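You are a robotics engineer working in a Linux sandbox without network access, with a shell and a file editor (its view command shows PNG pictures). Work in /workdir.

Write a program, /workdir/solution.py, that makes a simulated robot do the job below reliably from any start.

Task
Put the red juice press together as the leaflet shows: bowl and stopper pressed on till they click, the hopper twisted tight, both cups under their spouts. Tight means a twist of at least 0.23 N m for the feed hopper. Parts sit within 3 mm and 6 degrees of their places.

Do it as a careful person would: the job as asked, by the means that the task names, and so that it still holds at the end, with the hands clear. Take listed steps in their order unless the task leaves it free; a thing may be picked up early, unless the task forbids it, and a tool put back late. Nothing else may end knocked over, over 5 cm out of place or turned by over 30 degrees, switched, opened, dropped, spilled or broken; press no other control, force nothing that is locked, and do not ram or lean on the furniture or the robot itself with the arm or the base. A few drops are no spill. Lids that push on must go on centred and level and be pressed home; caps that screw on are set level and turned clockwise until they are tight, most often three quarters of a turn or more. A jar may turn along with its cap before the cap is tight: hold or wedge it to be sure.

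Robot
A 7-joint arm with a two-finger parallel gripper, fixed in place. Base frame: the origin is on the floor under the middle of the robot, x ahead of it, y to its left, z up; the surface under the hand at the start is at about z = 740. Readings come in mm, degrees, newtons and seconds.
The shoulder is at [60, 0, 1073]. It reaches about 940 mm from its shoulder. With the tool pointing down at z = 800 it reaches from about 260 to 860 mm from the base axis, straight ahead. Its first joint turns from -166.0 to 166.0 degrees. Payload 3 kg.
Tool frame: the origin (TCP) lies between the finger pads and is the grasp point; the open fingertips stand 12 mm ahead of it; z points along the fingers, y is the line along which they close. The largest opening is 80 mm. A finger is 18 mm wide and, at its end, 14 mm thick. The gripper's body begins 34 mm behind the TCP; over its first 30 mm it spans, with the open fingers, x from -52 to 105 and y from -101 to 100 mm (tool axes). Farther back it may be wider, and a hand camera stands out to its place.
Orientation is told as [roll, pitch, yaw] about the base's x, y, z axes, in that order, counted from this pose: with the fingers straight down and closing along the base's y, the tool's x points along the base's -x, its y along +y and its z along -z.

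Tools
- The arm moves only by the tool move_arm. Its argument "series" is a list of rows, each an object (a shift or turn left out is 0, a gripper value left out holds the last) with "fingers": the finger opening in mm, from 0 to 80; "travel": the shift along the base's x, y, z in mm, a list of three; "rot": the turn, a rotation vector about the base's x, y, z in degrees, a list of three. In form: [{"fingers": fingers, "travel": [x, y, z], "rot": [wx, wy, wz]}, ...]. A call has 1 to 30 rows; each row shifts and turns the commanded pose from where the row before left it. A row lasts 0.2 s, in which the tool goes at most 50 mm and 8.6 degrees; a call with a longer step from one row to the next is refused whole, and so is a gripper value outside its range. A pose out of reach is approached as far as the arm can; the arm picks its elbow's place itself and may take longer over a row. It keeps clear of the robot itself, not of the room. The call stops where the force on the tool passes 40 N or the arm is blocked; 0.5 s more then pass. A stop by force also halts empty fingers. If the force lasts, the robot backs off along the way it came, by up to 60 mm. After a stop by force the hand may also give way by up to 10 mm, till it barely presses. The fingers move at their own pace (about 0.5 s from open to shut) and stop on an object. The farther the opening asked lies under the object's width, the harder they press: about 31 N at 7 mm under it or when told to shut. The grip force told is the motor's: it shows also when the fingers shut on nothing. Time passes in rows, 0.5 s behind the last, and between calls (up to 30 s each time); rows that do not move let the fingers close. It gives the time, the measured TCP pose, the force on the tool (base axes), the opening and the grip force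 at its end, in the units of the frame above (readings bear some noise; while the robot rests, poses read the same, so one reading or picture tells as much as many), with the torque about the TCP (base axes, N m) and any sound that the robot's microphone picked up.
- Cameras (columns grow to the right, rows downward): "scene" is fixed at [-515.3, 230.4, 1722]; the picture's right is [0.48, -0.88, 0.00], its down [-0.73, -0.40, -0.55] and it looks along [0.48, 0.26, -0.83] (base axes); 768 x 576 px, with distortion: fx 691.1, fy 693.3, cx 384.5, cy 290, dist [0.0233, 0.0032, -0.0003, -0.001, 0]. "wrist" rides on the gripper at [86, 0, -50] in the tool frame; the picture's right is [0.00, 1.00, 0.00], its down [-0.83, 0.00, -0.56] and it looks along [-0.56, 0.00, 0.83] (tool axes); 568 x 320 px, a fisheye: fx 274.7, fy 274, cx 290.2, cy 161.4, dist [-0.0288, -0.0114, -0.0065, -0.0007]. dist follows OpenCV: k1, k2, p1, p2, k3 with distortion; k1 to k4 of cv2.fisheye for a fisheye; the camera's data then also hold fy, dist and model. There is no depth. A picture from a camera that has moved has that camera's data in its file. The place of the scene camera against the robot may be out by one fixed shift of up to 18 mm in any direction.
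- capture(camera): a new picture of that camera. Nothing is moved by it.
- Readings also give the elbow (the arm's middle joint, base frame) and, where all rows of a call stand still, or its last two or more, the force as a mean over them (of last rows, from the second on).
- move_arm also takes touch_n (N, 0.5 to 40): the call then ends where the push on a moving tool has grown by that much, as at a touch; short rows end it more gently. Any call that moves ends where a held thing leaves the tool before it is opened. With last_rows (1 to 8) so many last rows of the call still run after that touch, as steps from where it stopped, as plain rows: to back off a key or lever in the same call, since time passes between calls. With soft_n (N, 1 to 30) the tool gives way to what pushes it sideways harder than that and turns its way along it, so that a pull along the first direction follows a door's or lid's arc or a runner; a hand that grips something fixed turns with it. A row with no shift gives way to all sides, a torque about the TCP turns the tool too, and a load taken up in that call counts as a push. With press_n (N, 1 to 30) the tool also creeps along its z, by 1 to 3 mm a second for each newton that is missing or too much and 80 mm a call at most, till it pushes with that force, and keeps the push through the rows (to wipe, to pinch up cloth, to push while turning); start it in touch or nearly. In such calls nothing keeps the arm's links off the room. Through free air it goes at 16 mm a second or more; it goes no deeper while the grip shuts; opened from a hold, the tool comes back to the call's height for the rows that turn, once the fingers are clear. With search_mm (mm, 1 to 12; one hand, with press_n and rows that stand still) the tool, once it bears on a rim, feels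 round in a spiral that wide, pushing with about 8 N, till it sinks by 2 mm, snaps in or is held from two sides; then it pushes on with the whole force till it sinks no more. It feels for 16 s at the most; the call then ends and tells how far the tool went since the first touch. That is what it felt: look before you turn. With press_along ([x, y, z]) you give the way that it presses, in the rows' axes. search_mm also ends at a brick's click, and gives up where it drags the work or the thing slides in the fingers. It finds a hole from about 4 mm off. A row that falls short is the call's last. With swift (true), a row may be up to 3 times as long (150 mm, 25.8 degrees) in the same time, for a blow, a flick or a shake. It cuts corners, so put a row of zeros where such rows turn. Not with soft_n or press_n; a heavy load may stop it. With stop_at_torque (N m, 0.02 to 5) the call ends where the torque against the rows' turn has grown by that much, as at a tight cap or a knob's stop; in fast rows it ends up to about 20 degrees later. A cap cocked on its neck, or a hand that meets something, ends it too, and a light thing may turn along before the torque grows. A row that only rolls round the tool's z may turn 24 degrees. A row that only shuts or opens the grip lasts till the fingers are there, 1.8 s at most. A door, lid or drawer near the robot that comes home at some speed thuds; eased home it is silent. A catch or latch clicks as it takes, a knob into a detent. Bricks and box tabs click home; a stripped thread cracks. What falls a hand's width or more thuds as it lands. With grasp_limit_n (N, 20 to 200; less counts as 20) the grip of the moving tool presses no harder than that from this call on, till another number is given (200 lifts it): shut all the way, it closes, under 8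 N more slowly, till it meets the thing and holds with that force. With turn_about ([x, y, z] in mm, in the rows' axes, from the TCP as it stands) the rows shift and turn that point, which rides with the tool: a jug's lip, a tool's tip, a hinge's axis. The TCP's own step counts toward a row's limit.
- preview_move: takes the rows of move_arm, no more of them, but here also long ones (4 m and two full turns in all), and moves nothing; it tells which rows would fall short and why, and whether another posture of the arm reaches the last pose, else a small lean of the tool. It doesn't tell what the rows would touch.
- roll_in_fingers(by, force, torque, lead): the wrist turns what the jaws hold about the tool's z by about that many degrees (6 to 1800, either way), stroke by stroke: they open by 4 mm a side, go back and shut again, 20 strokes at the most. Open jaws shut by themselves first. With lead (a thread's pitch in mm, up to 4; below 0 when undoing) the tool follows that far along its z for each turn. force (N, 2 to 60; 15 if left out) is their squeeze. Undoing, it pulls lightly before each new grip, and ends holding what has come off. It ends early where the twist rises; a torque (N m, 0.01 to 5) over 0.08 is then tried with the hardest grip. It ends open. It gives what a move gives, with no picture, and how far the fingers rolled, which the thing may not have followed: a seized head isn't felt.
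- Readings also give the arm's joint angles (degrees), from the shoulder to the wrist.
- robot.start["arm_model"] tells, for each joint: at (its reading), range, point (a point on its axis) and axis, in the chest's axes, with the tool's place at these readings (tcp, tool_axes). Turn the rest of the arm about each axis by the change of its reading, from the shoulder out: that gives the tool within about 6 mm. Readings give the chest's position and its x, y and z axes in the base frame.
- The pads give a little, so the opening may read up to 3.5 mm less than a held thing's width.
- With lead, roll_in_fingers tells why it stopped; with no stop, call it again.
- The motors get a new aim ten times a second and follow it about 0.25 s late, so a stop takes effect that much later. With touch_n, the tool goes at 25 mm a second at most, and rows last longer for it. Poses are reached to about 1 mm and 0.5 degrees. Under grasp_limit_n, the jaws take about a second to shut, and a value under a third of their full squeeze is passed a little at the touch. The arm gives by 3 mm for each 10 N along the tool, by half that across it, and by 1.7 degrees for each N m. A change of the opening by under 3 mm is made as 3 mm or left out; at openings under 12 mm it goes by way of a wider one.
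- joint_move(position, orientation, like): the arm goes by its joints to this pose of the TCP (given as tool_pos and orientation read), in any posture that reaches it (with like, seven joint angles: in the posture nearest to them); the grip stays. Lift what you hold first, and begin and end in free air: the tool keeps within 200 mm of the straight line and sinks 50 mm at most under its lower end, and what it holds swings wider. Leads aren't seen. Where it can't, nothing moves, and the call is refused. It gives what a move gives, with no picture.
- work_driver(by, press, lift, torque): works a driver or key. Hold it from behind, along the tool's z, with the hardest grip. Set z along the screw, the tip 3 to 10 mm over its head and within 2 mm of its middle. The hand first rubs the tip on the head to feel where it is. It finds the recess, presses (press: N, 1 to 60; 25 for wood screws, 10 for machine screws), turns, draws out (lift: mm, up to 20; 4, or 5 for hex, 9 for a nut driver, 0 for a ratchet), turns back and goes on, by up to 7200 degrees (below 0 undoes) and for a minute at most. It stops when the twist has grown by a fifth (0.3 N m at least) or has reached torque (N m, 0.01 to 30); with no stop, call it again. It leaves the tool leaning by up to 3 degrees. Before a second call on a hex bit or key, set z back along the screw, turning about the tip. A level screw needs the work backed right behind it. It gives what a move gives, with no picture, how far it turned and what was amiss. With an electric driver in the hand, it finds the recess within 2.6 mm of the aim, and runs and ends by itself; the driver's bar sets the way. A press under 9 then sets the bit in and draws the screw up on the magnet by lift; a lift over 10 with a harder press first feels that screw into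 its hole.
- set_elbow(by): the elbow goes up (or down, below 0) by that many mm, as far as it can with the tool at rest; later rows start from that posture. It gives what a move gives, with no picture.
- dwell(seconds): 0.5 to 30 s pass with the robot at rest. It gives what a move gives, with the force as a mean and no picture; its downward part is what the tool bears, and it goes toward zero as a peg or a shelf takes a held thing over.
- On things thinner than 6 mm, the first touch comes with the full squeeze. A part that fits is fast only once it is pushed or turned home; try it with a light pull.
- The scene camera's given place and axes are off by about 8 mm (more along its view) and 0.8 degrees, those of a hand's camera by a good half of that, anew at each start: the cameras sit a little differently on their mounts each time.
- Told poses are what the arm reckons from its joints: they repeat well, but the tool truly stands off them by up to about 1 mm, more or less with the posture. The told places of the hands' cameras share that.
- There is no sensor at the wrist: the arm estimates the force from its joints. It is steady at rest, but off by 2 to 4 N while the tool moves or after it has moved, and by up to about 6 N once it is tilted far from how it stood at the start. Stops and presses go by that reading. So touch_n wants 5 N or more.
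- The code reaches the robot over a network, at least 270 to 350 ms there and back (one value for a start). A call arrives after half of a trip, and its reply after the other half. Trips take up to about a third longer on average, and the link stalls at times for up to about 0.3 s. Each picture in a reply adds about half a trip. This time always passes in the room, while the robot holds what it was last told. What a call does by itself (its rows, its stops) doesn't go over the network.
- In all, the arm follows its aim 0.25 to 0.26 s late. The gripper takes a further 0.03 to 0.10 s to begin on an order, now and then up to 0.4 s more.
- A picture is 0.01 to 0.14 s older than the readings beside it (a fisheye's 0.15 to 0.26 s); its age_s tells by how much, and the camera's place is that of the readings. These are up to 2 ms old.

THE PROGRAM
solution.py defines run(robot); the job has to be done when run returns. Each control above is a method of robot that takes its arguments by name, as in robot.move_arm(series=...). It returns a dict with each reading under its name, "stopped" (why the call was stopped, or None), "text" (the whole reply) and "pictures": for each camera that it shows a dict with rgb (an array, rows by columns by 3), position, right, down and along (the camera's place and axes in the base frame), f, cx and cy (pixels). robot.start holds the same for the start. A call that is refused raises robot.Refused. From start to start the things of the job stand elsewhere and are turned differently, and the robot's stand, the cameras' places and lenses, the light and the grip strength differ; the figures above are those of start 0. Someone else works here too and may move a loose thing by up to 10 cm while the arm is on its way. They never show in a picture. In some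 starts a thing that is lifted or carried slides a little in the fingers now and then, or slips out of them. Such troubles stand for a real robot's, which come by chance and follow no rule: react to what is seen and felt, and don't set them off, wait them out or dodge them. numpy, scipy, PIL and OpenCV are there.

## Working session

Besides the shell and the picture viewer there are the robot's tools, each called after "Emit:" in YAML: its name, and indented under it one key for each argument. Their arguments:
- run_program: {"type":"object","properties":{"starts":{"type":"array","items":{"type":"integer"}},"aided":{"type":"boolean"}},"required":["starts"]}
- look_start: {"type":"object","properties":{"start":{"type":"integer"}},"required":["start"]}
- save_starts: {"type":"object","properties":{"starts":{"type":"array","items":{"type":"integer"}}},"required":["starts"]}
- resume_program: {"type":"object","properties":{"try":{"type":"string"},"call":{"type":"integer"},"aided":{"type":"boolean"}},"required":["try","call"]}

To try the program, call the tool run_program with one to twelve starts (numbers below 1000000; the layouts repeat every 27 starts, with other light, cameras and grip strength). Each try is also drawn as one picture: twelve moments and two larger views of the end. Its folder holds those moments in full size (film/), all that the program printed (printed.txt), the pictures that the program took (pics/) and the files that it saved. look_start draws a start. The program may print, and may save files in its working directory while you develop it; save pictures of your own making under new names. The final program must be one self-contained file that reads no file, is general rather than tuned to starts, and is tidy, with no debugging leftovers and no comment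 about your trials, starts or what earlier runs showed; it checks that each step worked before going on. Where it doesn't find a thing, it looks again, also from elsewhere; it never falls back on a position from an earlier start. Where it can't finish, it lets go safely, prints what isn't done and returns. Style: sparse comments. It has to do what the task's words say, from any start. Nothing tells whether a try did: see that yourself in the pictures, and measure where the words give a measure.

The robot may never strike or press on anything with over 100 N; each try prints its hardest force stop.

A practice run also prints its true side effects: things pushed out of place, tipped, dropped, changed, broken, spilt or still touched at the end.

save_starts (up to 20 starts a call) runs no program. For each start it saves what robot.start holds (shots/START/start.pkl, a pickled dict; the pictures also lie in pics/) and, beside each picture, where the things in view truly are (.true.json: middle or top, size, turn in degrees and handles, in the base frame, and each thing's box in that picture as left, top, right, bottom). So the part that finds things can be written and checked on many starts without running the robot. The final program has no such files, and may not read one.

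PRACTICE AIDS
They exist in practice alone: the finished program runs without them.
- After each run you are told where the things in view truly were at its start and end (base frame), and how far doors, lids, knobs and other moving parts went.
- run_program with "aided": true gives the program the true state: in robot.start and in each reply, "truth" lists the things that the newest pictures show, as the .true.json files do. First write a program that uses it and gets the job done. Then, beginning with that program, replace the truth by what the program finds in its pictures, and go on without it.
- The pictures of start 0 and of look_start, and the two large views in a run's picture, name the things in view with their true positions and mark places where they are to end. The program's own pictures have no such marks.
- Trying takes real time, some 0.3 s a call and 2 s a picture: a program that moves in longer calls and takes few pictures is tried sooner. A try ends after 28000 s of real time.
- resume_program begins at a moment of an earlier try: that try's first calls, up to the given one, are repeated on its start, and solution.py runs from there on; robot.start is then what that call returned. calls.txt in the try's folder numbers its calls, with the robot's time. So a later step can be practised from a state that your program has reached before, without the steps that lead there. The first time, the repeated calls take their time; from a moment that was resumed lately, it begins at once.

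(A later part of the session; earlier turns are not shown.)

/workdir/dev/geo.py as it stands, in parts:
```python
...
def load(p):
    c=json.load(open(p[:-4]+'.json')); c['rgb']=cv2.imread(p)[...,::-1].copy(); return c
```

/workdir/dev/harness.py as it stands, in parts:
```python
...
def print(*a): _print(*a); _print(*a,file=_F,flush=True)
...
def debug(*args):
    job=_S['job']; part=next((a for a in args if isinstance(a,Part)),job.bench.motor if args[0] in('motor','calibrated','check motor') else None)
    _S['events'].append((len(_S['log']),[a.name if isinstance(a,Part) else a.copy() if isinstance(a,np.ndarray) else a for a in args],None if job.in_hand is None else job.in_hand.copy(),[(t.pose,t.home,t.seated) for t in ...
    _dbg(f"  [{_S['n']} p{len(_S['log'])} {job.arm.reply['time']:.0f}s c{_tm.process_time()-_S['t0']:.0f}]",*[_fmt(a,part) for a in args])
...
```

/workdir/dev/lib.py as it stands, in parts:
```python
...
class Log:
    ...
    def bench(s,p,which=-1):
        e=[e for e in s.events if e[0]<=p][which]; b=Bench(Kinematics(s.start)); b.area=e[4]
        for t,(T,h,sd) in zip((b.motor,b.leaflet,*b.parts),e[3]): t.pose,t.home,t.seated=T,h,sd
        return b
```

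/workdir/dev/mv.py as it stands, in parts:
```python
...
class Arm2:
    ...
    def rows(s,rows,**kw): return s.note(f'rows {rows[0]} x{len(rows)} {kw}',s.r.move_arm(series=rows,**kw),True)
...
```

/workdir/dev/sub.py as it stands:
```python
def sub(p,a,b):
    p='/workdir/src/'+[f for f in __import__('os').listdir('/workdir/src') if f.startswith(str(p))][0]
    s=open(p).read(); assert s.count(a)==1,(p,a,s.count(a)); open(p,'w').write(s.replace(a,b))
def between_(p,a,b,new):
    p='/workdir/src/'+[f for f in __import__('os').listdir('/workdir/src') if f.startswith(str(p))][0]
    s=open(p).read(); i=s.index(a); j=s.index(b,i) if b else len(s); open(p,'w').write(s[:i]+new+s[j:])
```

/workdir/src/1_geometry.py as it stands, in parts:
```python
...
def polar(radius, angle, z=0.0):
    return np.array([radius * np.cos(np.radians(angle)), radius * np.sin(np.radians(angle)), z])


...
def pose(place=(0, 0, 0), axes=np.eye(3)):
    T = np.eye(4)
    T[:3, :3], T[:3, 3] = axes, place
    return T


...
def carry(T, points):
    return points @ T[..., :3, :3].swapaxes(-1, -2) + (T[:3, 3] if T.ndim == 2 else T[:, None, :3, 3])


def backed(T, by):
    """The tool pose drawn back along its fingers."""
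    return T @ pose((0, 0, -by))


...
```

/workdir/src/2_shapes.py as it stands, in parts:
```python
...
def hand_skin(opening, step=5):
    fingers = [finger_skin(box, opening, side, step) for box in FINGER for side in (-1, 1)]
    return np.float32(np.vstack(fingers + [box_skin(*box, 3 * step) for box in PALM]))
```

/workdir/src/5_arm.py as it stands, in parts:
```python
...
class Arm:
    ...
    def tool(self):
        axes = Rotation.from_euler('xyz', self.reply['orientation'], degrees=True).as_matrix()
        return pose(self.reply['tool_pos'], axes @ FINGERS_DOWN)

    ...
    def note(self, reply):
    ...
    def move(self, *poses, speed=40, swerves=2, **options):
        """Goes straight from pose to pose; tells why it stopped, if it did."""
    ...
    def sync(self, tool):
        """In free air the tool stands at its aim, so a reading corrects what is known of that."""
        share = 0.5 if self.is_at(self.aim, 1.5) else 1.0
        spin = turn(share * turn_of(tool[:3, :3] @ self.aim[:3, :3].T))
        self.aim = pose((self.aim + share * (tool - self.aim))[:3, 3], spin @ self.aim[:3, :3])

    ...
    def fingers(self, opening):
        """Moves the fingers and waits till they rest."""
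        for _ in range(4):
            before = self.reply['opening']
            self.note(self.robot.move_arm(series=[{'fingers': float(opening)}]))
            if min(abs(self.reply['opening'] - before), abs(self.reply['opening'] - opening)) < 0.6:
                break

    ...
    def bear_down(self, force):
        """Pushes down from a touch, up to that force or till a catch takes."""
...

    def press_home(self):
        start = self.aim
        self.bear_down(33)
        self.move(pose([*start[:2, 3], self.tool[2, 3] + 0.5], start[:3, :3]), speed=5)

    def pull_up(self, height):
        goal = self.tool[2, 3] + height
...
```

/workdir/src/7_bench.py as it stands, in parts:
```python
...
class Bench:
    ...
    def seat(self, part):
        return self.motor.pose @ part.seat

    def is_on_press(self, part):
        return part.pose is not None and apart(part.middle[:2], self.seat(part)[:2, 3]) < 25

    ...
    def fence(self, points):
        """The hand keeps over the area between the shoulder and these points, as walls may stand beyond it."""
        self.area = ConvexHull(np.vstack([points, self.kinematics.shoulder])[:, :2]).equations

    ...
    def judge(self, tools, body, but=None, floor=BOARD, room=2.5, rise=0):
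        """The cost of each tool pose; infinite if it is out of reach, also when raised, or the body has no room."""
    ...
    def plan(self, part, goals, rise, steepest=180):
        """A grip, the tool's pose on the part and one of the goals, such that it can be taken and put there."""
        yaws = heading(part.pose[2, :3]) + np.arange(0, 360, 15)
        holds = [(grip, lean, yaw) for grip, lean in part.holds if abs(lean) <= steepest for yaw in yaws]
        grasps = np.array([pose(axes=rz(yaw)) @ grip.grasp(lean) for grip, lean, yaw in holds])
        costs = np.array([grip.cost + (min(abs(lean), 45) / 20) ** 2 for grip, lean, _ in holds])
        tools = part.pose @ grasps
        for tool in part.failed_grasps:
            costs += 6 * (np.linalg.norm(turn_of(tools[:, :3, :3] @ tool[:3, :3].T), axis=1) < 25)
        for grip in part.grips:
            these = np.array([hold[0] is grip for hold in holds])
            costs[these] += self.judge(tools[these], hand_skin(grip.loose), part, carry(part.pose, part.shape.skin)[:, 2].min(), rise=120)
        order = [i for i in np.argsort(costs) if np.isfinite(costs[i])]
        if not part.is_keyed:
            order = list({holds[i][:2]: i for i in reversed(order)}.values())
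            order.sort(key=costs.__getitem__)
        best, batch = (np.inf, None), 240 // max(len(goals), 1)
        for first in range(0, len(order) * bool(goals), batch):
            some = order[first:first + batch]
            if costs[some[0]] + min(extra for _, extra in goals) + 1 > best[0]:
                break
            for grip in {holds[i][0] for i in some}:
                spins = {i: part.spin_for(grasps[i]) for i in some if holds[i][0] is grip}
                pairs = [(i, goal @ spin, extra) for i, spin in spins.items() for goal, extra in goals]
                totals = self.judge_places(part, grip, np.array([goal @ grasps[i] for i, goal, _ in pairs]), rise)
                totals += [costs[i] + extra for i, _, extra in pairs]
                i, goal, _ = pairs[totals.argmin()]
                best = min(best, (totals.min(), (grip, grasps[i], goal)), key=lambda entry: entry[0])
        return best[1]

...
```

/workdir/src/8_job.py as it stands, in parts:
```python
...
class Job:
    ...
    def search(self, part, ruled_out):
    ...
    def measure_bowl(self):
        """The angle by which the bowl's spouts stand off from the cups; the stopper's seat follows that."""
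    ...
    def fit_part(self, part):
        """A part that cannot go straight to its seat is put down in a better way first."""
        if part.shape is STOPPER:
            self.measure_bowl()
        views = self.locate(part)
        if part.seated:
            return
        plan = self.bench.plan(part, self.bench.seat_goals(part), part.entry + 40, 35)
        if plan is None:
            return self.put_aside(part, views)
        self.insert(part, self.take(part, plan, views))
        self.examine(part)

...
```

```bash
cd /workdir && cat runs/075_start326/out.txt
```

```text
start [455.1, 641.3, 876.8] [0.2, -8.9, -112.1] F[-3.2, 0.7, 32.8] [-0.2, 0.08, -0.04] o17.7 None None ([455.0, 640.0, 867.0], 1)
relax [454.8, 640.7, 877.5] [0.0, -9.8, -112.0] F[0.0, 5.8, 2.0] [-0.23, 0.04, -0.01] o17.7 None None ([454.0, 640.0, 868.0], 0)
open [454.9, 640.8, 878.2] [0.0, -9.8, -112.0] F[0.6, 0.8, 0.5] [-0.23, 0.05, 0.07] o37.7 None None ([455.0, 640.0, 869.0], 0)
back [456.2, 643.6, 906.6] [0.0, -9.7, -112.0] F[-0.1, 1.5, 0.5] [-0.21, -0.11, -0.13] o37.7 None None ([455.0, 640.0, 869.0], 0)
shut [456.4, 643.6, 906.4] [0.0, -9.8, -112.0] F[0.0, 1.5, 0.5] [-0.2, -0.08, -0.15] o0.0 None None ([455.0, 640.0, 869.0], 0)
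over [455.9, 642.8, 899.0] [0.0, -9.8, -112.0] F[0.8, 0.9, 1.7] [0.04, 0.18, -0.01] o0.0 None None ([455.0, 640.0, 869.0], 0)
touch [456.4, 643.4, 893.0] [0.0, -9.7, -112.0] F[0.8, 0.4, 2.7] [-0.06, 0.06, 0.01] o0.0 None stopped in row 12: the force on the tool changed by as much as was asked; the commanded pose now lies on the row's line, as far along as the tool got ([454.0, 640.0, 869.0], 0)
push [456.2, 643.0, 892.8] [0.0, -9.5, -112.0] F[1.0, 2.4, 5.5] [0.02, 0.01, 0.09] o0.0 None None ([454.0, 640.0, 869.0], 0)
push [456.5, 643.5, 892.5] [0.0, -9.4, -112.0] F[0.7, 1.9, 10.0] [0.02, 0.02, 0.09] o0.0 None None ([454.0, 640.0, 869.0], 2)
push [456.3, 644.2, 891.8] [0.1, -9.1, -112.1] F[3.0, 3.5, 13.0] [-0.01, 0.01, 0.04] o0.0 None None ([454.0, 641.0, 868.0], 4)
push [456.7, 644.9, 891.3] [0.2, -8.9, -112.1] F[4.1, 5.0, 16.6] [-0.03, 0.0, -0.06] o0.0 None None ([454.0, 641.0, 868.0], 6)
push [456.8, 645.0, 891.2] [0.2, -8.8, -112.1] F[3.4, 4.9, 20.3] [-0.03, 0.0, -0.06] o0.0 None None ([455.0, 641.0, 868.0], 6)
push [457.0, 645.1, 891.1] [0.2, -8.6, -112.1] F[3.0, 4.2, 24.6] [-0.03, 0.01, -0.06] o0.0 None None ([455.0, 641.0, 868.0], 7)
push [457.0, 645.4, 891.0] [0.3, -8.5, -112.1] F[3.3, 2.3, 29.3] [-0.06, -0.01, -0.06] o0.0 None None ([455.0, 641.0, 868.0], 8)
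```

```bash
cd /workdir && sed -n 20,60p dev/harness.py; grep -n -E "HEARD|stopper" runs/072_start326/debug.txt | tail -12 | cut -c1-200
```

```text
    if isinstance(a,(float,np.floating)): return f'{a:.2f}'
    return str(a)
def debug(*args):
    job=_S['job']; part=next((a for a in args if isinstance(a,Part)),job.bench.motor if args[0] in('motor','calibrated','check motor') else None)
    _S['events'].append((len(_S['log']),[a.name if isinstance(a,Part) else a.copy() if isinstance(a,np.ndarray) else a for a in args],None if job.in_hand is None else job.in_hand.copy(),[(t.pose,t.home,t.seated) for t in (job.bench.motor,job.bench.leaflet,*job.bench.parts)],job.bench.area))
    _dbg(f"  [{_S['n']} p{len(_S['log'])} {job.arm.reply['time']:.0f}s c{_tm.process_time()-_S['t0']:.0f}]",*[_fmt(a,part) for a in args])
def _watch(r):
    job=_S['job']
    if job is None or not job.held or 'tool_pos' not in r or not r.get('truth'): _S['rel']=None if job is None or not job.held else _S.get('rel'); return
    t=next((t for t in r['truth'] if t['name']==_TN[job.held.name]),None)
    if t is None: return
    R=Rotation.from_euler('xyz',r['orientation'],degrees=True).as_matrix()@FINGERS_DOWN; rel=(np.array(t['centre'])-r['tool_pos'])@R
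    if _S.get('rel') is not None and apart(rel,_S['rel'])>2.5: _dbg('    SLIDE',job.held.name,_S['n'],(rel-_S['rel']).round(1),'tilt',t['tilt'],'z',t['centre'][2]); _S['rel']=rel
    if _S.get('rel') is None: _S['rel']=rel
class _Spy:
    def __init__(s,robot): s._r=robot; s.start=robot.start; s.Refused=robot.Refused
    def __getattr__(s,name):
        f=getattr(s._r,name)
        def call(**kw):
            _S['n']+=1; r=f(**kw)
            if isinstance(r,dict):
                for t in r.get('truth',[]) or []: _S['truth'][t['name']]=t
                _watch(r)
                if 'tool_pos' in r:
                    tr={t['name']:t for t in r.get('truth',[]) or []}
                    _print(_S['n'],name,{k:v for k,v in kw.items() if k!='series'},np.round(np.sum([w.get('travel',[0,0,0]) for w in kw['series']],0),1) if 'series' in kw else '',f"t{r['time']:.1f}",r['tool_pos'],r['orientation'],'F',r['ft_force'],r['torque'],'o',r['opening'],'J',np.round(r['joint angles']).astype(int).tolist(),*[f"{k[-6:]} {tr[k]['centre']} {tr[k]['yaw']}/{tr[k]['tilt']}" for k in ('juicing bowl','feed hopper','spout stopper') if k in tr],r.get('heard') or '',file=_T,flush=True)
                if name=='capture':
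                    a=_S['job'].arm; c=r['pictures'][kw['camera']]
                    _S['log'].append((kw['camera'],dict(c,rgb=cv2.imencode('.png',c['rgb'])[1]),r.get('truth',[]),a.tool,a.reply['opening']))
                if 'joint angles' in r and _S['job'] is not None:
                    j=np.array(r['joint angles']); K=_S['job'].arm.kinematics; room=_S['job'].bench.arm_room(j[None],_S['job'].held)[0]
                    if room<5 or j[5]<3: _dbg('    POSTURE',j,'room',round(float(room)),_S['n'])
                if r.get('heard'): _dbg('    HEARD',r['heard'],_S['n'])
                if r.get('stopped') and 'as much as' not in r['stopped']: _dbg('    STOP',r['stopped'][:90],_S['n'])
                if name=="set_elbow": _dbg("    ELBOW",r["joint angles"],_S["n"])
                if name=="joint_move": _dbg('    joint_move',r['joint angles'])
                if name=='preview_move' and 'would fall short' in r: _dbg('    short:',str(r['would fall short'])[:150])
            return r
        return call
_run,_init=run,Job.__init__
def _init2(self,robot): _init(self,robot); _S['job']=self
21:  [96 p28 162s c29] neighbour stopper <[218.7 749.5 747.5] [-0. -0.  0.] err[ 0.7 -1.5 -0.5] tilt 0/0> 0.62 0.00
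61:    HEARD snap 196
174:  [486 p113 808s c79] locate stopper <[218.9 750.1 746.9] [-0.  0. -0.] err[ 0.9 -0.9 -1.1] tilt 0/0> 0.77
177:  [491 p114 819s c81] before grasp stopper <[219.1 750.4 746.8] [-0.  0. -0.] err[ 1.1 -0.6 -1.2] tilt 0/0> 0.74 0.40 [ 0.17  0.26 -0.03]
178:  [491 p114 819s c81] grasp stopper <[218.9 750.1 747. ] [-0.  0. -0.] err[ 0.9 -0.9 -1. ] tilt 0/0>
180:  [496 p115 825s c81] as seen stopper <[220.6 750.3 746.9] [-0.2  0.  -0. ] err[ 1.6  0.3 -2.1] tilt 0/1> 0.63 [-1.08  0.01 -0.12]
183:  [504 p116 842s c81] inspect stopper <[461.9 644.8 889.5] [  -0.     0.1 -159.1] err[-0.1 -0.3 -1.5] tilt 0/1> 0.63 0.63 [-0.04 -0.08  0.1 ]
189:    HEARD snap 516
191:  [517 p116 868s c81] inserted stopper <[458.6 643.7 854.8] [   0.2    0.5 -159.1] err[-0.4 -0.4 -2.2] tilt 0/0> -0.49
206:  [542 p118 901s c83] on press stopper <[459.6 643.1 854.7] [  -0.2   -0.2 -157.3] err[ 0.6 -0.9 -2.3] tilt 0/0> 0.69 0.45
207:  [542 p118 901s c83] on press stopper <[457.3 647.8 855.7] [  -8.1   28.1 -155.4] err[ 0.1  0.3 -2.1] tilt 21/0> 0.46 0.21
208:  [542 p118 901s c83] verify stopper <[459.6 643.1 854.7] [  -0.2   -0.2 -157.3] err[ 0.6 -0.9 -2.3] tilt 0/0> 0.45 True
```

```bash
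cd /workdir && cat > /tmp/snaps.py <<'EOF'
import glob,re,numpy as np
for d in sorted(glob.glob('/workdir/runs/06[2-9]_*')+glob.glob('/workdir/runs/072_*')):
    try: dbg=open(d+'/debug.txt').read(); tr=open(d+'/trace.txt').read().splitlines()
    except: continue
    L={int(l.split()[0]):l for l in tr if l.split()[0].isdigit()}
    for m in re.finditer(r'\[(\d+) p\d+ \d+s c\d+\] inserted stopper',dbg):
        n=int(m.group(1)); rows=[]
        for k in range(n-3,n+3):
            if k in L:
                mm=re.search(r't[\d.]+ (\[.*?\]) (\[.*?\]) F (\[.*?\]) (\[.*?\]) o ([\d.]+).*topper (\[.*?\]) \S+/(\d+)(.*)',L[k])
                if mm: rows.append((k,eval(mm[1]),eval(mm[2]),eval(mm[3]),eval(mm[6]),mm[7],mm[8].strip()))
        sn=[r for r in rows if 'snap' in r[6]]
        r=sn[0] if sn else max(rows,key=lambda r:r[3][2])
        print(d[-12:], 'snap' if sn else 'NONE', r[0]-n, 'z',r[1][2],'lean',round(np.hypot(*r[2][:2])),'F',r[3],'sz',r[4][2],'tilt',r[5], 'max', max(x[3][2] for x in rows))
EOF
python3 /tmp/snaps.py
```

```text
062_start120 snap -1 z 878.9 lean 11 F [-3.7, 0.0, 22.4] sz 868.0 tilt 0 max 22.4
062_start122 snap -1 z 878.6 lean 15 F [-1.8, -3.4, 20.3] sz 868.0 tilt 0 max 20.3
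062_start123 snap -1 z 878.3 lean 10 F [-3.4, -6.7, 22.2] sz 868.0 tilt 0 max 22.2
062_start126 snap -1 z 879.8 lean 11 F [1.3, 3.0, 21.9] sz 868.0 tilt 0 max 21.9
062_start127 snap -1 z 876.9 lean 10 F [-0.9, -4.0, 21.7] sz 868.0 tilt 0 max 21.7
063_start124 snap -1 z 877.7 lean 10 F [0.5, -2.8, 23.7] sz 868.0 tilt 0 max 23.7
063_start128 snap -1 z 878.7 lean 10 F [-2.4, -2.1, 21.5] sz 868.0 tilt 0 max 21.5
063_start129 snap -1 z 878.2 lean 10 F [0.8, 1.2, 17.4] sz 868.0 tilt 0 max 17.4
063_start130 snap -1 z 879.4 lean 15 F [-5.8, -4.4, 22.6] sz 868.0 tilt 0 max 22.6
063_start131 snap -1 z 878.2 lean 10 F [-3.0, -3.6, 21.5] sz 868.0 tilt 0 max 21.5
063_start132 snap -1 z 878.5 lean 10 F [0.8, -2.0, 19.5] sz 868.0 tilt 0 max 19.5
064_start133 snap -1 z 877.8 lean 10 F [-2.2, -0.4, 19.6] sz 868.0 tilt 0 max 19.6
064_start134 snap -1 z 878.1 lean 11 F [-2.8, 1.7, 23.3] sz 868.0 tilt 0 max 23.3
064_start140 snap -1 z 878.4 lean 10 F [2.8, -4.1, 17.1] sz 868.0 tilt 0 max 17.1
064_start142 snap -1 z 878.6 lean 10 F [6.1, -3.0, 24.0] sz 868.0 tilt 0 max 24.0
064_start143 snap -1 z 878.5 lean 10 F [-0.5, -1.5, 20.1] sz 868.0 tilt 0 max 20.1
065_start136 snap -1 z 878.7 lean 15 F [-4.2, 0.6, 20.4] sz 868.0 tilt 0 max 20.4
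065_start137 snap 0 z 879.7 lean 10 F [-1.6, 0.6, -0.5] sz 868.0 tilt 0 max 0.6
065_start138 snap -1 z 878.3 lean 10 F [1.5, 0.7, 18.1] sz 868.0 tilt 0 max 18.1
065_start139 snap -1 z 877.8 lean 10 F [-3.7, -1.0, 23.4] sz 868.0 tilt 0 max 23.4
065_start141 snap -1 z 878.2 lean 10 F [-1.2, -3.9, 20.4] sz 868.0 tilt 0 max 20.4
065_start144 snap -1 z 879.1 lean 10 F [-2.0, -4.4, 23.9] sz 868.0 tilt 0 max 23.9
065_start145 snap -1 z 877.4 lean 10 F [-0.5, -6.1, 21.9] sz 868.0 tilt 0 max 21.9
067_start135 snap -1 z 878.5 lean 16 F [1.6, -5.0, 24.7] sz 868.0 tilt 0 max 24.7
067_start146 snap -1 z 879.5 lean 10 F [-0.4, -2.3, 21.4] sz 868.0 tilt 0 max 21.4
067_start147 snap -1 z 879.1 lean 20 F [2.8, 0.3, 18.7] sz 868.0 tilt 0 max 18.7
067_start148 snap -1 z 878.2 lean 10 F [0.8, -4.0, 21.4] sz 868.0 tilt 0 max 21.4
067_start149 snap -1 z 876.7 lean 14 F [-3.6, -7.5, 30.7] sz 868.0 tilt 0 max 30.7
067_start150 snap 1 z 877.5 lean 10 F [1.5, 3.8, -1.7] sz 867.0 tilt 0 max 31.2
067_start150 NONE -1 z 901.8 lean 15 F [1.0, 1.8, 1.2] sz 891.0 tilt 0 max 1.2
067_start150 snap -1 z 877.9 lean 10 F [3.0, -0.9, 21.7] sz 868.0 tilt 0 max 21.7
067_start151 snap -1 z 878.3 lean 10 F [-1.4, -4.0, 18.7] sz 868.0 tilt 0 max 18.7
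067_start152 snap -1 z 879.9 lean 15 F [2.5, 1.1, 14.4] sz 868.0 tilt 0 max 14.4
067_start162 snap -1 z 880.2 lean 10 F [2.5, -3.7, 21.6] sz 868.0 tilt 0 max 21.6
069_start153 snap -1 z 878.8 lean 10 F [-3.3, -7.1, 17.7] sz 868.0 tilt 0 max 17.7
069_start155 snap -1 z 880.6 lean 11 F [3.4, -3.0, 20.8] sz 868.0 tilt 0 max 20.8
069_start156 snap -1 z 878.7 lean 10 F [-1.1, -2.1, 19.2] sz 868.0 tilt 0 max 19.2
069_start157 snap -1 z 877.4 lean 15 F [0.8, 1.8, 21.1] sz 868.0 tilt 0 max 21.1
069_start158 snap -1 z 878.4 lean 10 F [-3.8, -2.4, 21.9] sz 868.0 tilt 0 max 21.9
069_start304 snap -1 z 878.8 lean 10 F [3.9, -1.2, 20.7] sz 868.0 tilt 0 max 20.7
069_start306 snap -1 z 878.7 lean 10 F [1.4, -5.6, 20.0] sz 868.0 tilt 0 max 20.0
072_start326 snap -1 z 877.1 lean 9 F [-1.6, -0.7, 22.8] sz 868.0 tilt 0 max 22.8
```

```bash
cd /workdir && cat > solution.py <<'EOF'
import numpy as np
out=[]
def show(r,tag=''):
    t=[t for t in r.get('truth', []) if 'stopper' in t['name']]
    out.append(f"{tag} {r['tool_pos']} {r['orientation']} F{r['ft_force']} {r['torque']} o{r['opening']} {r.get('heard')} {r['stopped']} {t and (t[0]['centre'],t[0]['tilt'])}")
    return r
def run(robot):
    show(robot.start,'start')
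    for rise in (0,3):
        show(robot.move_arm(series=[{'travel':[0.2,0.3,4.0]}]*5),'relax')
        show(robot.move_arm(series=[{'fingers':28}]),'open')
        show(robot.move_arm(series=[{'travel':[0,0,rise]}]),'up')
        r=show(robot.move_arm(series=[{'fingers':0}]*4),'shut')
        for i in range(8):
            r=show(robot.move_arm(series=[{'travel':[-0.1,-0.15,-1.5]}]*2),'push')
            if r.get('heard') or r['ft_force'][2]>30: break
        if r.get('heard'): break
    open('out.txt','w').write('\n'.join(out))
EOF
```

```text
(no output)
```

Emit:
resume_program:
  try: "071_start326"
  call: 491
  aided: true

```text
start 326: the program ran to its end; ended at 874 s after 22 calls; force stops 0; side effects: jc stopper is still touched; picture: runs/076_start326/film.png
truly, at the start (base frame, mm): juicer motor middle [493.0, 636.0, 804.0], turned -139.0 degrees; juice cup middle [164.0, 614.0, 784.0], turned 137.0 degrees; pulp cup middle [499.0, 315.0, 784.0], turned -92.0 degrees; wiper cage middle [89.0, 819.0, 781.0], turned -61.0 degrees; strainer basket middle [716.0, 164.0, 782.0], turned -130.0 degrees; auger middle [602.0, 514.0, 776.0], turned 128.0 degrees; pusher middle [698.0, 460.0, 788.0], turned -52.0 degrees; juicing bowl middle [324.0, 808.0, 789.0], turned -44.0 degrees; feed hopper middle [791.0, 321.0, 785.0], turned -119.0 degrees; spout stopper middle [240.0, 735.0, 759.0], turned 73.0 degrees
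truly, at the end (base frame, mm): juicer motor middle [421.0, 589.0, 804.0], turned -157.0 degrees; juice cup middle [463.0, 666.0, 788.0], turned -137.0 degrees; pulp cup middle [337.0, 613.0, 788.0], turned 12.0 degrees; pusher middle [433.0, 564.0, 968.0], turned 159.0 degrees; juicing bowl middle [427.0, 575.0, 879.0], turned -157.0 degrees; feed hopper middle [432.0, 564.0, 949.0], turned -1.0 degrees; spout stopper middle [454.0, 640.0, 868.0], turned 130.0 degrees; juicer leaflet middle [558.0, 921.0, 873.0], turned -43.0 degrees; teal draining board middle [220.0, 772.0, 744.0], turned -49.0 degrees; white draining board middle [676.0, 341.0, 744.0], turned -52.0 degrees
```

```bash
cd /workdir && cat runs/076_start326/out.txt
```

```text
start [455.1, 641.3, 876.8] [0.2, -8.9, -112.1] F[-3.2, 0.7, 32.8] [-0.2, 0.08, -0.04] o17.7 None None ([455.0, 640.0, 867.0], 1)
relax [454.8, 640.7, 877.5] [0.0, -9.8, -112.0] F[0.0, 5.8, 2.0] [-0.23, 0.04, -0.01] o17.7 None None ([454.0, 640.0, 868.0], 0)
open [454.9, 640.8, 878.2] [0.0, -9.8, -112.0] F[0.6, 0.8, 0.5] [-0.23, 0.05, 0.07] o27.5 None None ([455.0, 640.0, 869.0], 0)
up [454.9, 640.9, 878.3] [0.0, -9.8, -112.0] F[0.6, 0.9, 0.5] [-0.23, 0.05, 0.07] o27.5 None None ([455.0, 640.0, 869.0], 0)
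shut [454.9, 640.9, 878.3] [0.0, -9.8, -112.0] F[0.6, 0.8, 0.5] [-0.23, 0.06, 0.07] o17.7 None None ([455.0, 640.0, 869.0], 0)
push [454.8, 640.4, 878.2] [0.0, -9.4, -112.0] F[0.7, 3.5, 6.5] [-0.18, 0.02, 0.05] o17.7 None None ([455.0, 640.0, 869.0], 0)
push [454.9, 640.5, 878.1] [0.0, -9.3, -112.0] F[-0.1, 2.6, 11.7] [-0.19, 0.01, 0.06] o17.7 None None ([455.0, 640.0, 869.0], 0)
push [455.0, 640.5, 878.0] [0.0, -9.3, -112.0] F[-1.0, 1.3, 16.7] [-0.22, 0.04, 0.06] o17.7 None None ([455.0, 640.0, 869.0], 0)
push [455.1, 640.8, 877.2] [-0.2, -9.1, -111.9] F[-2.4, -0.4, 21.0] [-0.13, 0.11, 0.15] o17.7 None None ([455.0, 640.0, 868.0], 1)
push [455.0, 640.8, 877.0] [0.0, -8.9, -112.1] F[-2.6, 0.8, 23.9] [-0.17, 0.02, 0.1] o17.7 None None ([455.0, 640.0, 867.0], 1)
push [455.0, 640.8, 876.9] [0.1, -8.9, -112.1] F[-3.9, -1.6, 29.4] [-0.22, 0.02, 0.1] o17.7 None None ([455.0, 640.0, 867.0], 1)
push [455.0, 640.9, 876.9] [0.2, -8.8, -112.1] F[-3.6, -3.9, 34.0] [-0.25, 0.01, 0.11] o17.7 None None ([455.0, 640.0, 867.0], 1)
relax [454.7, 640.4, 877.4] [0.0, -9.5, -112.0] F[1.2, 5.1, 2.6] [-0.2, -0.1, 0.15] o17.7 None None ([454.0, 640.0, 868.0], 0)
open [454.6, 639.5, 876.2] [0.1, -10.0, -112.0] F[0.6, 1.2, 1.2] [-0.15, 0.07, 0.07] o27.5 snap None ([454.0, 640.0, 868.0], 0)
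up [454.6, 639.4, 879.5] [0.1, -10.0, -112.0] F[1.7, 0.9, -0.2] [-0.21, 0.19, -0.1] o27.5 None None ([454.0, 640.0, 868.0], 0)
shut [454.4, 639.5, 879.3] [0.1, -10.0, -112.0] F[1.2, 1.4, -0.5] [-0.23, 0.15, -0.06] o17.4 None None ([454.0, 640.0, 868.0], 0)
push [454.4, 639.5, 879.3] [0.1, -10.0, -112.0] F[0.3, -0.7, 4.7] [-0.26, 0.19, -0.06] o17.4 None None ([454.0, 640.0, 868.0], 0)
push [454.4, 639.5, 879.3] [0.1, -9.8, -112.0] F[0.6, 1.1, 9.2] [-0.27, 0.22, -0.05] o17.4 None None ([454.0, 640.0, 868.0], 0)
push [454.4, 639.5, 879.3] [0.0, -9.7, -112.0] F[-1.0, -1.3, 14.2] [-0.28, 0.23, -0.05] o17.4 None None ([454.0, 640.0, 868.0], 0)
push [454.4, 639.5, 879.2] [0.1, -9.7, -112.0] F[-2.1, -3.6, 19.2] [-0.3, 0.25, -0.06] o17.4 None None ([454.0, 640.0, 868.0], 0)
push [454.4, 639.5, 879.1] [0.0, -9.6, -112.0] F[-3.4, -6.0, 24.3] [-0.29, 0.26, -0.04] o17.4 None None ([454.0, 640.0, 868.0], 0)
push [454.5, 639.6, 879.0] [0.1, -9.3, -112.0] F[-1.6, -4.5, 28.6] [-0.26, 0.26, -0.06] o17.4 None None ([454.0, 640.0, 868.0], 0)
push [454.5, 639.7, 878.8] [0.1, -9.3, -112.1] F[-3.1, -6.8, 33.9] [-0.28, 0.29, -0.07] o17.4 None None ([454.0, 640.0, 868.0], 0)
```

```bash
cd /workdir && python3 - <<'EOF'
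exec(open('/workdir/dev/sub.py').read())
sub(5,'''    def press_home(self):
        start = self.aim
        self.bear_down(33)
        self.move(pose([*start[:2, 3], self.tool[2, 3] + 0.5], start[:3, :3]), speed=5)
''','''    def press_home(self):
        """Presses till the catch takes; if it has not, a light push is kept, as it may take when the grip opens."""
        start, snaps = self.aim, self.snaps
        self.bear_down(33)
        self.move(pose([*start[:2, 3], self.tool[2, 3] + (0.5 if self.snaps > snaps else -2.5)], start[:3, :3]), speed=5)
''')
sub(8,'''        if part.shape is STOPPER:
            self.measure_bowl()
''','''        if part.shape is STOPPER and not self.bench.is_on_press(part):
            self.measure_bowl()
''')
EOF
cat src/*.py | grep -vE '^\s*debug\(' > solution.py; cat >> solution.py <<'EOF'

def run(robot):
    out=[]
    class Spy:
        start=robot.start; Refused=robot.Refused
        def move_arm(s,**kw):
            r=robot.move_arm(**kw); t=[t for t in r.get('truth', []) if 'stopper' in t['name']]
            out.append(f"{r['tool_pos']} {r['orientation']} F{r['ft_force']} o{r['opening']} {r.get('heard')} {r['stopped']} {t and (t[0]['centre'],t[0]['tilt'])}")
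            return r
    global Kinematics
    class K: shoulder=np.array([60,0,1073.])
    Kinematics=lambda s:K
    arm=Arm(Spy())
    arm.press_home()
    arm.fingers(37.6)
    arm.sync(arm.tool)
    arm.move(backed(arm.aim,45),speed=12)
    open('out.txt','w').write('\n'.join(out))
EOF
```

```text
(no output)
```

Emit:
resume_program:
  try: "071_start326"
  call: 483
  aided: true

```text
start 326: the program ran to its end; ended at 849 s after 11 calls; force stops 0; side effects: none; picture: runs/077_start326/film.png
truly, at the start (base frame, mm): juicer motor middle [493.0, 636.0, 804.0], turned -139.0 degrees; juice cup middle [164.0, 614.0, 784.0], turned 137.0 degrees; pulp cup middle [499.0, 315.0, 784.0], turned -92.0 degrees; wiper cage middle [89.0, 819.0, 781.0], turned -61.0 degrees; strainer basket middle [716.0, 164.0, 782.0], turned -130.0 degrees; auger middle [602.0, 514.0, 776.0], turned 128.0 degrees; pusher middle [698.0, 460.0, 788.0], turned -52.0 degrees; juicing bowl middle [324.0, 808.0, 789.0], turned -44.0 degrees; feed hopper middle [791.0, 321.0, 785.0], turned -119.0 degrees; spout stopper middle [240.0, 735.0, 759.0], turned 73.0 degrees
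truly, at the end (base frame, mm): juicer motor middle [421.0, 589.0, 804.0], turned -157.0 degrees; juice cup middle [463.0, 666.0, 788.0], turned -137.0 degrees; pulp cup middle [337.0, 613.0, 788.0], turned 12.0 degrees; pusher middle [433.0, 564.0, 968.0], turned 159.0 degrees; juicing bowl middle [427.0, 575.0, 879.0], turned -157.0 degrees; feed hopper middle [432.0, 564.0, 949.0], turned -1.0 degrees; spout stopper middle [455.0, 641.0, 867.0], turned 131.0 degrees; juicer leaflet middle [558.0, 921.0, 873.0], turned -43.0 degrees; teal draining board middle [220.0, 772.0, 744.0], turned -49.0 degrees; white draining board middle [676.0, 341.0, 744.0], turned -52.0 degrees
```

```bash
cd /workdir && cat runs/077_start326/out.txt; cat dev/resume.py | cut -c1-160 | grep -v "^_st" | head -30
```

```text
[455.3, 641.0, 878.2] [0.1, -9.8, -112.1] F[0.2, 2.1, 5.4] o17.7 None None ([455.0, 640.0, 869.0], 0)
[455.3, 641.0, 878.1] [0.2, -9.7, -112.1] F[0.0, 1.1, 10.1] o17.7 None None ([455.0, 640.0, 869.0], 1)
[455.4, 641.0, 878.1] [0.2, -9.5, -112.1] F[-0.7, 1.8, 15.1] o17.7 None None ([455.0, 640.0, 869.0], 1)
[455.4, 641.2, 877.5] [-0.1, -9.3, -112.0] F[-3.1, 0.1, 19.8] o17.7 None None ([455.0, 640.0, 868.0], 1)
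[455.3, 641.2, 877.3] [-0.1, -9.1, -112.0] F[-2.0, 1.6, 23.9] o17.7 None None ([455.0, 640.0, 868.0], 1)
[455.3, 641.1, 877.3] [-0.1, -9.0, -112.0] F[-3.3, -0.8, 29.0] o17.7 None None ([455.0, 640.0, 868.0], 1)
[455.2, 641.3, 877.1] [0.1, -9.0, -112.1] F[-4.1, -1.8, 31.6] o17.7 None None ([455.0, 640.0, 867.0], 1)
[455.2, 641.3, 877.0] [0.2, -8.9, -112.1] F[-3.2, 0.7, 32.8] o17.7 None None ([455.0, 640.0, 867.0], 1)
[455.2, 641.5, 877.3] [0.1, -9.7, -112.0] F[-1.5, 2.4, 6.8] o17.7 None None ([455.0, 641.0, 868.0], 0)
[455.1, 641.6, 877.4] [0.1, -9.9, -112.1] F[0.5, 1.0, 1.6] o37.7 snap None ([455.0, 641.0, 867.0], 0)
[458.2, 647.5, 918.0] [0.1, -9.9, -112.1] F[0.8, 0.7, -1.0] o37.7 None None ([455.0, 641.0, 867.0], 0)
import base64
_K=Kinematics
def Kinematics(start): return _K(_st)
def _survey(self):
    b=self.bench; self.mount[:]=_mount; b.area=_area
    for t,(T,h,sd) in zip((b.motor,b.leaflet,*b.parts),_state): t.pose,t.home,t.seated=T,h,sd
    for p in b.parts: p.is_fast=p.is_fast or (p.seated and not (p.name=='hopper' and p.name=='hopper'))
    self.twists=int(b.hopper.is_fast)
    if False: b.fence([p.home for p in b.parts if p.home is not None] + [b.motor.pose[:3,3] + polar(110, angle) for angle in range(0, 360, 45)])
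    self.arm.note(self.robot.move_arm(series=[{}])); self.arm.aim=self.arm.tool
Job.survey=_survey
_s2=Job.survey
def _survey2(self):
    _s2(self); self.arm.popped=True; self.twists=0; self.squint=0.16; self.arm.move(shifted(self.arm.aim,UP*60))
Job.survey=_survey2
```

Emit:
save_starts:
  starts: [326]

```text
shots/326: start.pkl, pics/000_scene.true.json, pics/000_wrist.true.json
```

```bash
cd /workdir && python3 - <<'EOF'
import pickle, json, subprocess, numpy as np
st=pickle.load(open('shots/326/start.pkl','rb'))
keep={k:st[k] for k in ('arm_model','chest axes','chest position')}
src=subprocess.check_output('cat src/*.py dev/harness.py',shell=True,text=True)
src+='\n_st='+json.dumps(keep,default=lambda a:np.asarray(a).tolist())+'''
_K=Kinematics
def Kinematics(start): return _K(_st)
def _survey(self):
    b=self.bench; self.mount[:]=[-0.69,6.62,-4.73,0.2,0.23,-0.2]
    b.motor.pose=pose([432.7,562.9,739.7],rz(-157.1))
    homes=[(164,614),(499,315),(324,808),(89,819),(716,164),(602,514),(791,321),(698,460),(240,735)]
    for p,h in zip(b.parts,homes):
        p.pose,p.home,p.seated,p.is_fast=b.seat(p),np.r_[h,780.],True,True
    b.stopper.seated=b.stopper.is_fast=False
    self.twists=1
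    b.fence([p.home for p in b.parts] + [b.motor.pose[:3,3] + polar(110, angle) for angle in range(0, 360, 45)])
    b.leaflet.pose=pose([558,921,740],rz(-43))@pose((0,14,0))
    self.arm.note(self.robot.move_arm(series=[{}])); self.arm.aim=self.arm.tool
Job.survey=_survey
'''
open('solution.py','w').write(src)
EOF
```

```text
(no output)
```

Emit:
resume_program:
  try: "071_start326"
  call: 494
  aided: true

```text
start 326: the program crashed; ended at 848 s after 0 calls; force stops 0; side effects: none; picture: runs/079_start326/film.png
truly, at the start (base frame, mm): juicer motor middle [493.0, 636.0, 804.0], turned -139.0 degrees; juice cup middle [164.0, 614.0, 784.0], turned 137.0 degrees; pulp cup middle [499.0, 315.0, 784.0], turned -92.0 degrees; wiper cage middle [89.0, 819.0, 781.0], turned -61.0 degrees; strainer basket middle [716.0, 164.0, 782.0], turned -130.0 degrees; auger middle [602.0, 514.0, 776.0], turned 128.0 degrees; pusher middle [698.0, 460.0, 788.0], turned -52.0 degrees; juicing bowl middle [324.0, 808.0, 789.0], turned -44.0 degrees; feed hopper middle [791.0, 321.0, 785.0], turned -119.0 degrees; spout stopper middle [240.0, 735.0, 759.0], turned 73.0 degrees
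truly, at the end (base frame, mm): juicer motor middle [421.0, 589.0, 804.0], turned -157.0 degrees; juice cup middle [463.0, 666.0, 788.0], turned -137.0 degrees; pulp cup middle [337.0, 613.0, 788.0], turned 12.0 degrees; pusher middle [433.0, 564.0, 968.0], turned 159.0 degrees; juicing bowl middle [427.0, 575.0, 879.0], turned -157.0 degrees; feed hopper middle [432.0, 564.0, 949.0], turned -1.0 degrees; spout stopper middle [454.0, 641.0, 869.0], turned 134.0 degrees; juicer leaflet middle [558.0, 921.0, 873.0], turned -43.0 degrees; teal draining board middle [220.0, 772.0, 744.0], turned -49.0 degrees; white draining board middle [676.0, 341.0, 744.0], turned -52.0 degrees
Traceback (most recent call last):
  File "solution.py", line 1776, in <module>
    _st={"arm_model": {"at": [41.11, -20.07, 0.13, 134.17, 0.05, 65.91, 41.21], "range": [[-164.0, 164.0], [-99.0, 99.0], [-164.0, 164.0], [6.0, 174.0], [-164.0, 164.0], [-33.0, 179.0], [-209.0, 119.0]], "point": [[60.0, 0.0, 0.0], [60.0, 0.0, 0.0], [-21.7, -71.3, 296.8], [36.6, -20.2, 325.1], [325.5, 233.0, 243.7], [325.5, 233.0, 243.7], [391.7, 291.0, 136.6]], "axis": [[0.0, 0.0, 1.0], [-0.6575, 0.7534, 0.0], [-0.2586, -0.2257, 0.9393], [-0.6592, 0.752, -0.0008], [0.6867, 0.6015, -0.4083], [-0.6589, 0.7522, 0.0], [-0.0001, 0.0, -1.0]], "slides": [false, false, false, false, false, false, false], "tcp": [391.7, 291.0, 36.6], "tool_axes": [[-1.0, 0.0, 0.0001], [0.0, 1.0, 0.0], [-0.0001, 0.0, -1.0]]}, "chest axes": [[1.0, 0.0002, 0.0], [-0.0002, 1.0, 0.0], [0.0, 0.0, 1.0]], "chest position": [0.2, 0.1, 1073.0]}
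                                                                                                                                                                                                                                                                                                                                                                                                                                                                                                                                                                           ^^^^^
NameError: name 'false' is not defined. Did you mean: 'False'?
```

```bash
cd /workdir && grep -v "short:" runs/078_start326/debug.txt | sed -E 's/ +/ /g' | cut -c1-170 | head -40
```

```text
grep: runs/078_start326/debug.txt: No such file or directory
```

```bash
cd /workdir && sed -i 's/"slides": \[[a-z, ]*\], //' solution.py && python3 -c "import ast;ast.parse(open('solution.py').read())"
```

```text
(no output)
```

Emit:
resume_program:
  try: "071_start326"
  call: 494
  aided: true

```text
start 326: the program ran to its end; ended at 1053 s after 107 calls; force stops 0; side effects: none; picture: runs/080_start326/film.png
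truly, at the start (base frame, mm): juicer motor middle [493.0, 636.0, 804.0], turned -139.0 degrees; juice cup middle [164.0, 614.0, 784.0], turned 137.0 degrees; pulp cup middle [499.0, 315.0, 784.0], turned -92.0 degrees; wiper cage middle [89.0, 819.0, 781.0], turned -61.0 degrees; strainer basket middle [716.0, 164.0, 782.0], turned -130.0 degrees; auger middle [602.0, 514.0, 776.0], turned 128.0 degrees; pusher middle [698.0, 460.0, 788.0], turned -52.0 degrees; juicing bowl middle [324.0, 808.0, 789.0], turned -44.0 degrees; feed hopper middle [791.0, 321.0, 785.0], turned -119.0 degrees; spout stopper middle [240.0, 735.0, 759.0], turned 73.0 degrees
truly, at the end (base frame, mm): juicer motor middle [421.0, 589.0, 804.0], turned -157.0 degrees; juice cup middle [463.0, 666.0, 788.0], turned -137.0 degrees; pulp cup middle [337.0, 613.0, 788.0], turned 12.0 degrees; pusher middle [433.0, 564.0, 968.0], turned 159.0 degrees; juicing bowl middle [427.0, 575.0, 879.0], turned -157.0 degrees; feed hopper middle [432.0, 564.0, 949.0], turned -1.0 degrees; spout stopper middle [455.0, 641.0, 868.0], turned 120.0 degrees
stopper: the hand cannot take it where it is
stopper: the hand cannot take it where it is
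stopper: the hand cannot take it where it is
stopper: the hand cannot take it where it is
stopper: the hand cannot take it where it is
The juice press is assembled.
```

```bash
cd /workdir && d=$(ls -d runs/*_start326 | tail -1); echo $d; grep -v "short:" $d/debug.txt | sed -E 's/ +/ /g' | cut -c1-170 | head -40
```

```text
runs/080_start326
 [13 p3 868s c1] check motor <[432.5 563.1 739.8] [ -0. -0. -157.1] err[ 1. -1. -0.2] tilt 0/0 yaw -0.1> 0.53
 [13 p3 868s c1] on press stopper <[455.3 639.7 857.5] [ 0.3 -0.4 -157.1] err[ 1.3 -1.2 -0.5] tilt 0/0> 0.64 0.49
 [13 p3 868s c1] on press stopper <[456.2 639.2 857.7] [ 4.1 -3.5 -157. ] err[ 1.6 -1.4 -0.3] tilt 4/0> 0.64 0.34
 [13 p3 868s c1] verify stopper <[455.3 639.7 857.5] [ 0.3 -0.4 -157.1] err[ 1.3 -1.2 -0.5] tilt 0/0> 0.49 False
stopper: the hand cannot take it where it is
 [24 p6 892s c8] check motor <[432.4 563.4 740. ] [ -0. -0. -157.1] err[ 0.9 -0.7 -0. ] tilt 0/0 yaw -0.1> 0.53
 [24 p6 892s c8] on press stopper <[455.4 640. 857.9] [ 0.1 -0.2 -157.1] err[ 1.3 -1. -0.1] tilt 0/0> 0.63 0.47
 [24 p6 892s c9] on press stopper <[456.2 640.2 858.1] [ 4.7 0.5 -157. ] err[ 1.6 -1. 0.1] tilt 3/0> 0.61 0.32
 [24 p6 892s c9] verify stopper <[455.4 640. 857.9] [ 0.1 -0.2 -157.1] err[ 1.3 -1. -0.1] tilt 0/0> 0.47 False
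stopper: the hand cannot take it where it is
 [35 p9 915s c15] check motor <[432.5 563.3 740. ] [ -0. -0. -157.1] err[ 1. -0.8 0. ] tilt 0/0 yaw -0.1> 0.53
 [35 p9 915s c16] on press stopper <[455.4 639.9 857.5] [ 0.1 0. -157.1] err[ 1.4 -1.1 -0.5] tilt 0/0> 0.63 0.48
 [35 p9 915s c16] on press stopper <[456.9 640.5 857.5] [ 6.7 1.5 -156.9] err[ 2. -0.9 -0.5] tilt 5/0> 0.62 0.33
 [35 p9 915s c16] verify stopper <[455.4 639.9 857.5] [ 0.1 0. -157.1] err[ 1.4 -1.1 -0.5] tilt 0/0> 0.48 False
stopper: the hand cannot take it where it is
 [46 p12 939s c23] check motor <[432.5 563.5 740. ] [ -0. -0. -157.1] err[ 1. -0.6 0. ] tilt 0/0 yaw -0.1> 0.54
 [46 p12 939s c23] on press stopper <[455.3 640. 857.6] [ 0.2 -0. -157.1] err[ 1.2 -1. -0.4] tilt 0/0> 0.64 0.50
 [46 p12 939s c23] on press stopper <[456.6 639.5 857.7] [ 5.6 -3.1 -157. ] err[ 1.8 -1.2 -0.3] tilt 5/0> 0.64 0.34
 [46 p12 939s c23] verify stopper <[455.3 640. 857.6] [ 0.2 -0. -157.1] err[ 1.2 -1. -0.4] tilt 0/0> 0.50 False
stopper: the hand cannot take it where it is
 [57 p15 963s c30] check motor <[432.6 563.2 740.1] [ -0. -0. -157.] err[ 1. -0.9 0.1] tilt 0/0 yaw -0.0> 0.53
 [57 p15 963s c30] on press stopper <[455.4 639.8 857.7] [ 0.5 -0.1 -157. ] err[ 1.4 -1.2 -0.3] tilt 0/0> 0.67 0.55
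 [57 p15 963s c30] on press stopper <[456.7 639.6 857.8] [ 5.9 -1.9 -157. ] err[ 1.9 -1.3 -0.2] tilt 4/0> 0.68 0.37
 [57 p15 963s c30] verify stopper <[455.4 639.8 857.7] [ 0.5 -0.1 -157. ] err[ 1.4 -1.2 -0.3] tilt 0/0> 0.55 False
stopper: the hand cannot take it where it is
 [68 p18 986s c37] check motor <[432. 563.2 740.4] [ -0. -0. -157.1] err[ 0.5 -0.9 0.4] tilt 0/0 yaw -0.1> 0.51
 [68 p18 986s c37] on press stopper <[455.1 639.9 857.8] [ 0.4 0.1 -157.1] err[ 1.1 -1.1 -0.2] tilt 0/0> 0.63 0.50
 [68 p18 986s c37] on press stopper <[456.7 639.7 857.9] [ 7.7 -2.5 -157. ] err[ 1.6 -1.2 -0.1] tilt 6/0> 0.62 0.34
 [68 p18 986s c37] verify stopper <[455.1 639.9 857.8] [ 0.4 0.1 -157.1] err[ 1.1 -1.1 -0.2] tilt 0/0> 0.50 False
 [68 p18 986s c38] plan 19 0.00 10.00 <[455.1 640.5 880.2] [-97.3 -9.8 1. ]> <[455.7 640.3 879.8] [-112.1 -9.3 3.8]>
 [73 p19 994s c38] aim [-0.01 -0.09 -0.5 ] [-0.54 0.07 -0.48]
 [73 p19 994s c39] before grasp stopper <[454.8 639.7 857.8] [ 0.4 0.1 -157.1] err[ 0.7 -1.3 -0.2] tilt 0/0> 0.59 0.31 [-0.34 -0.23 0.06]
 [73 p19 994s c39] grasp stopper <[454.8 639.9 858. ] [ -0. -0. -157.1] err[ 0.8 -1.1 0. ] tilt 0/0>
 [77 p19 1001s c39] gripped 17.70 [1.7 1.1 1.2]
 [78 p20 1001s c39] as seen stopper <[455.3 639.5 858. ] [ 0.1 -0.4 -157.2] err[ 0.3 -1.4 0. ] tilt 0/0> 0.52 [-0.48 0.02 0.38]
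 [84 p21 1010s c39] inspect stopper <[456. 639.6 890.4] [ 0.1 0.3 -171.8] err[ 0. -0.4 0.4] tilt 0/0> 0.55 0.55 [ 0.02 -0.11 -0.03]
 [84 p21 1010s c39] motor <[432.1 562.9 740.2] [ -0. -0. -157.1] err[ 0.6 -1.2 0.2] tilt 0/0 yaw -0.1> 0.54 [ 0.12 -0.34 -0.16]
 [86 p21 1018s c39] lowered 1.07 [1.9 0.6 2. ] True
 HEARD snap 91
 [91 p21 1024s c39] pressed 879.60 [-1.6 -1.5 24. ] True -2.12 750.62
```

```bash
cd /workdir && python3 - <<'EOF'
exec(open('/workdir/dev/sub.py').read())
old='''        for grip in part.grips:
            these = np.array([hold[0] is grip for hold in holds])
            costs[these] += self.judge(tools[these], hand_skin(grip.loose), part, carry(part.pose, part.shape.skin)[:, 2].min(), rise=120)
'''
new='''        floor, lift = carry(part.pose, part.shape.skin)[:, 2].min(), part.entry + 35 if self.is_on_press(part) else 120
        for grip in part.grips:
            these = np.array([hold[0] is grip for hold in holds])
            costs[these] += self.judge(tools[these], hand_skin(grip.loose), part, floor, rise=lift)
'''
sub(7,old,new)
s=open('solution.py').read(); assert old in s; open('solution.py','w').write(s.replace(old,new))
EOF
awk 'length>140 {print FILENAME": "FNR": "$0}' src/*.py | grep -v "debug("
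```

```text
src/6_parts.py: 68:         Part('auger', AUGER, (0, 0, 111), 69, [Grip(66, 13.5, ahead=4), Grip(67, 13.5, 1, ahead=6), Grip(22, 55, 6, ahead=4)], (70, 90, 116), PLAIN_AUGER),
src/6_parts.py: 70:         Part('pusher', PUSHER, (0, 0, 188), 58, [Grip(73, 26.8, ahead=4), Grip(74, 26.8, 1, ahead=6), Grip(30, 38.6, 5), Grip(8, 38.6, 6)], (80, 130, 180)),
src/6_parts.py: 71:         Part('stopper', STOPPER, (*SOCKET, 117), 8, [Grip(19, 17.6, ahead=3.5), Grip(19, 17.6, 3, ahead=6), Grip(12.5, 17.6, 6, ahead=10.5)], (90, 180))]
src/7_bench.py: 285:                 costs = self.judge(np.array([spot @ tool for spot, _ in spots for tool in lying]), hand_skin(grip.loose), part, TABLE + 6, 10, 120)
src/8_job.py: 259:         better, slid = best_of(fit(part.shape, shifted(expected, -UP * drop), [view], [play, 0.3, 4, 0.5, swings, 1], (24, 10, 4, 3), *hinge)[::-1]
```

Emit:
resume_program:
  try: "071_start326"
  call: 494
  aided: true

```text
start 326: the program ran to its end; ended at 949 s after 55 calls; force stops 0; side effects: none; picture: runs/081_start326/film.png
truly, at the start (base frame, mm): juicer motor middle [493.0, 636.0, 804.0], turned -139.0 degrees; juice cup middle [164.0, 614.0, 784.0], turned 137.0 degrees; pulp cup middle [499.0, 315.0, 784.0], turned -92.0 degrees; wiper cage middle [89.0, 819.0, 781.0], turned -61.0 degrees; strainer basket middle [716.0, 164.0, 782.0], turned -130.0 degrees; auger middle [602.0, 514.0, 776.0], turned 128.0 degrees; pusher middle [698.0, 460.0, 788.0], turned -52.0 degrees; juicing bowl middle [324.0, 808.0, 789.0], turned -44.0 degrees; feed hopper middle [791.0, 321.0, 785.0], turned -119.0 degrees; spout stopper middle [240.0, 735.0, 759.0], turned 73.0 degrees
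truly, at the end (base frame, mm): juicer motor middle [421.0, 589.0, 804.0], turned -157.0 degrees; juice cup middle [463.0, 666.0, 788.0], turned -137.0 degrees; pulp cup middle [337.0, 613.0, 788.0], turned 12.0 degrees; pusher middle [433.0, 564.0, 968.0], turned 159.0 degrees; juicing bowl middle [427.0, 575.0, 879.0], turned -157.0 degrees; feed hopper middle [432.0, 564.0, 949.0], turned -1.0 degrees; spout stopper middle [455.0, 641.0, 868.0], turned 131.0 degrees
The juice press is assembled.
```

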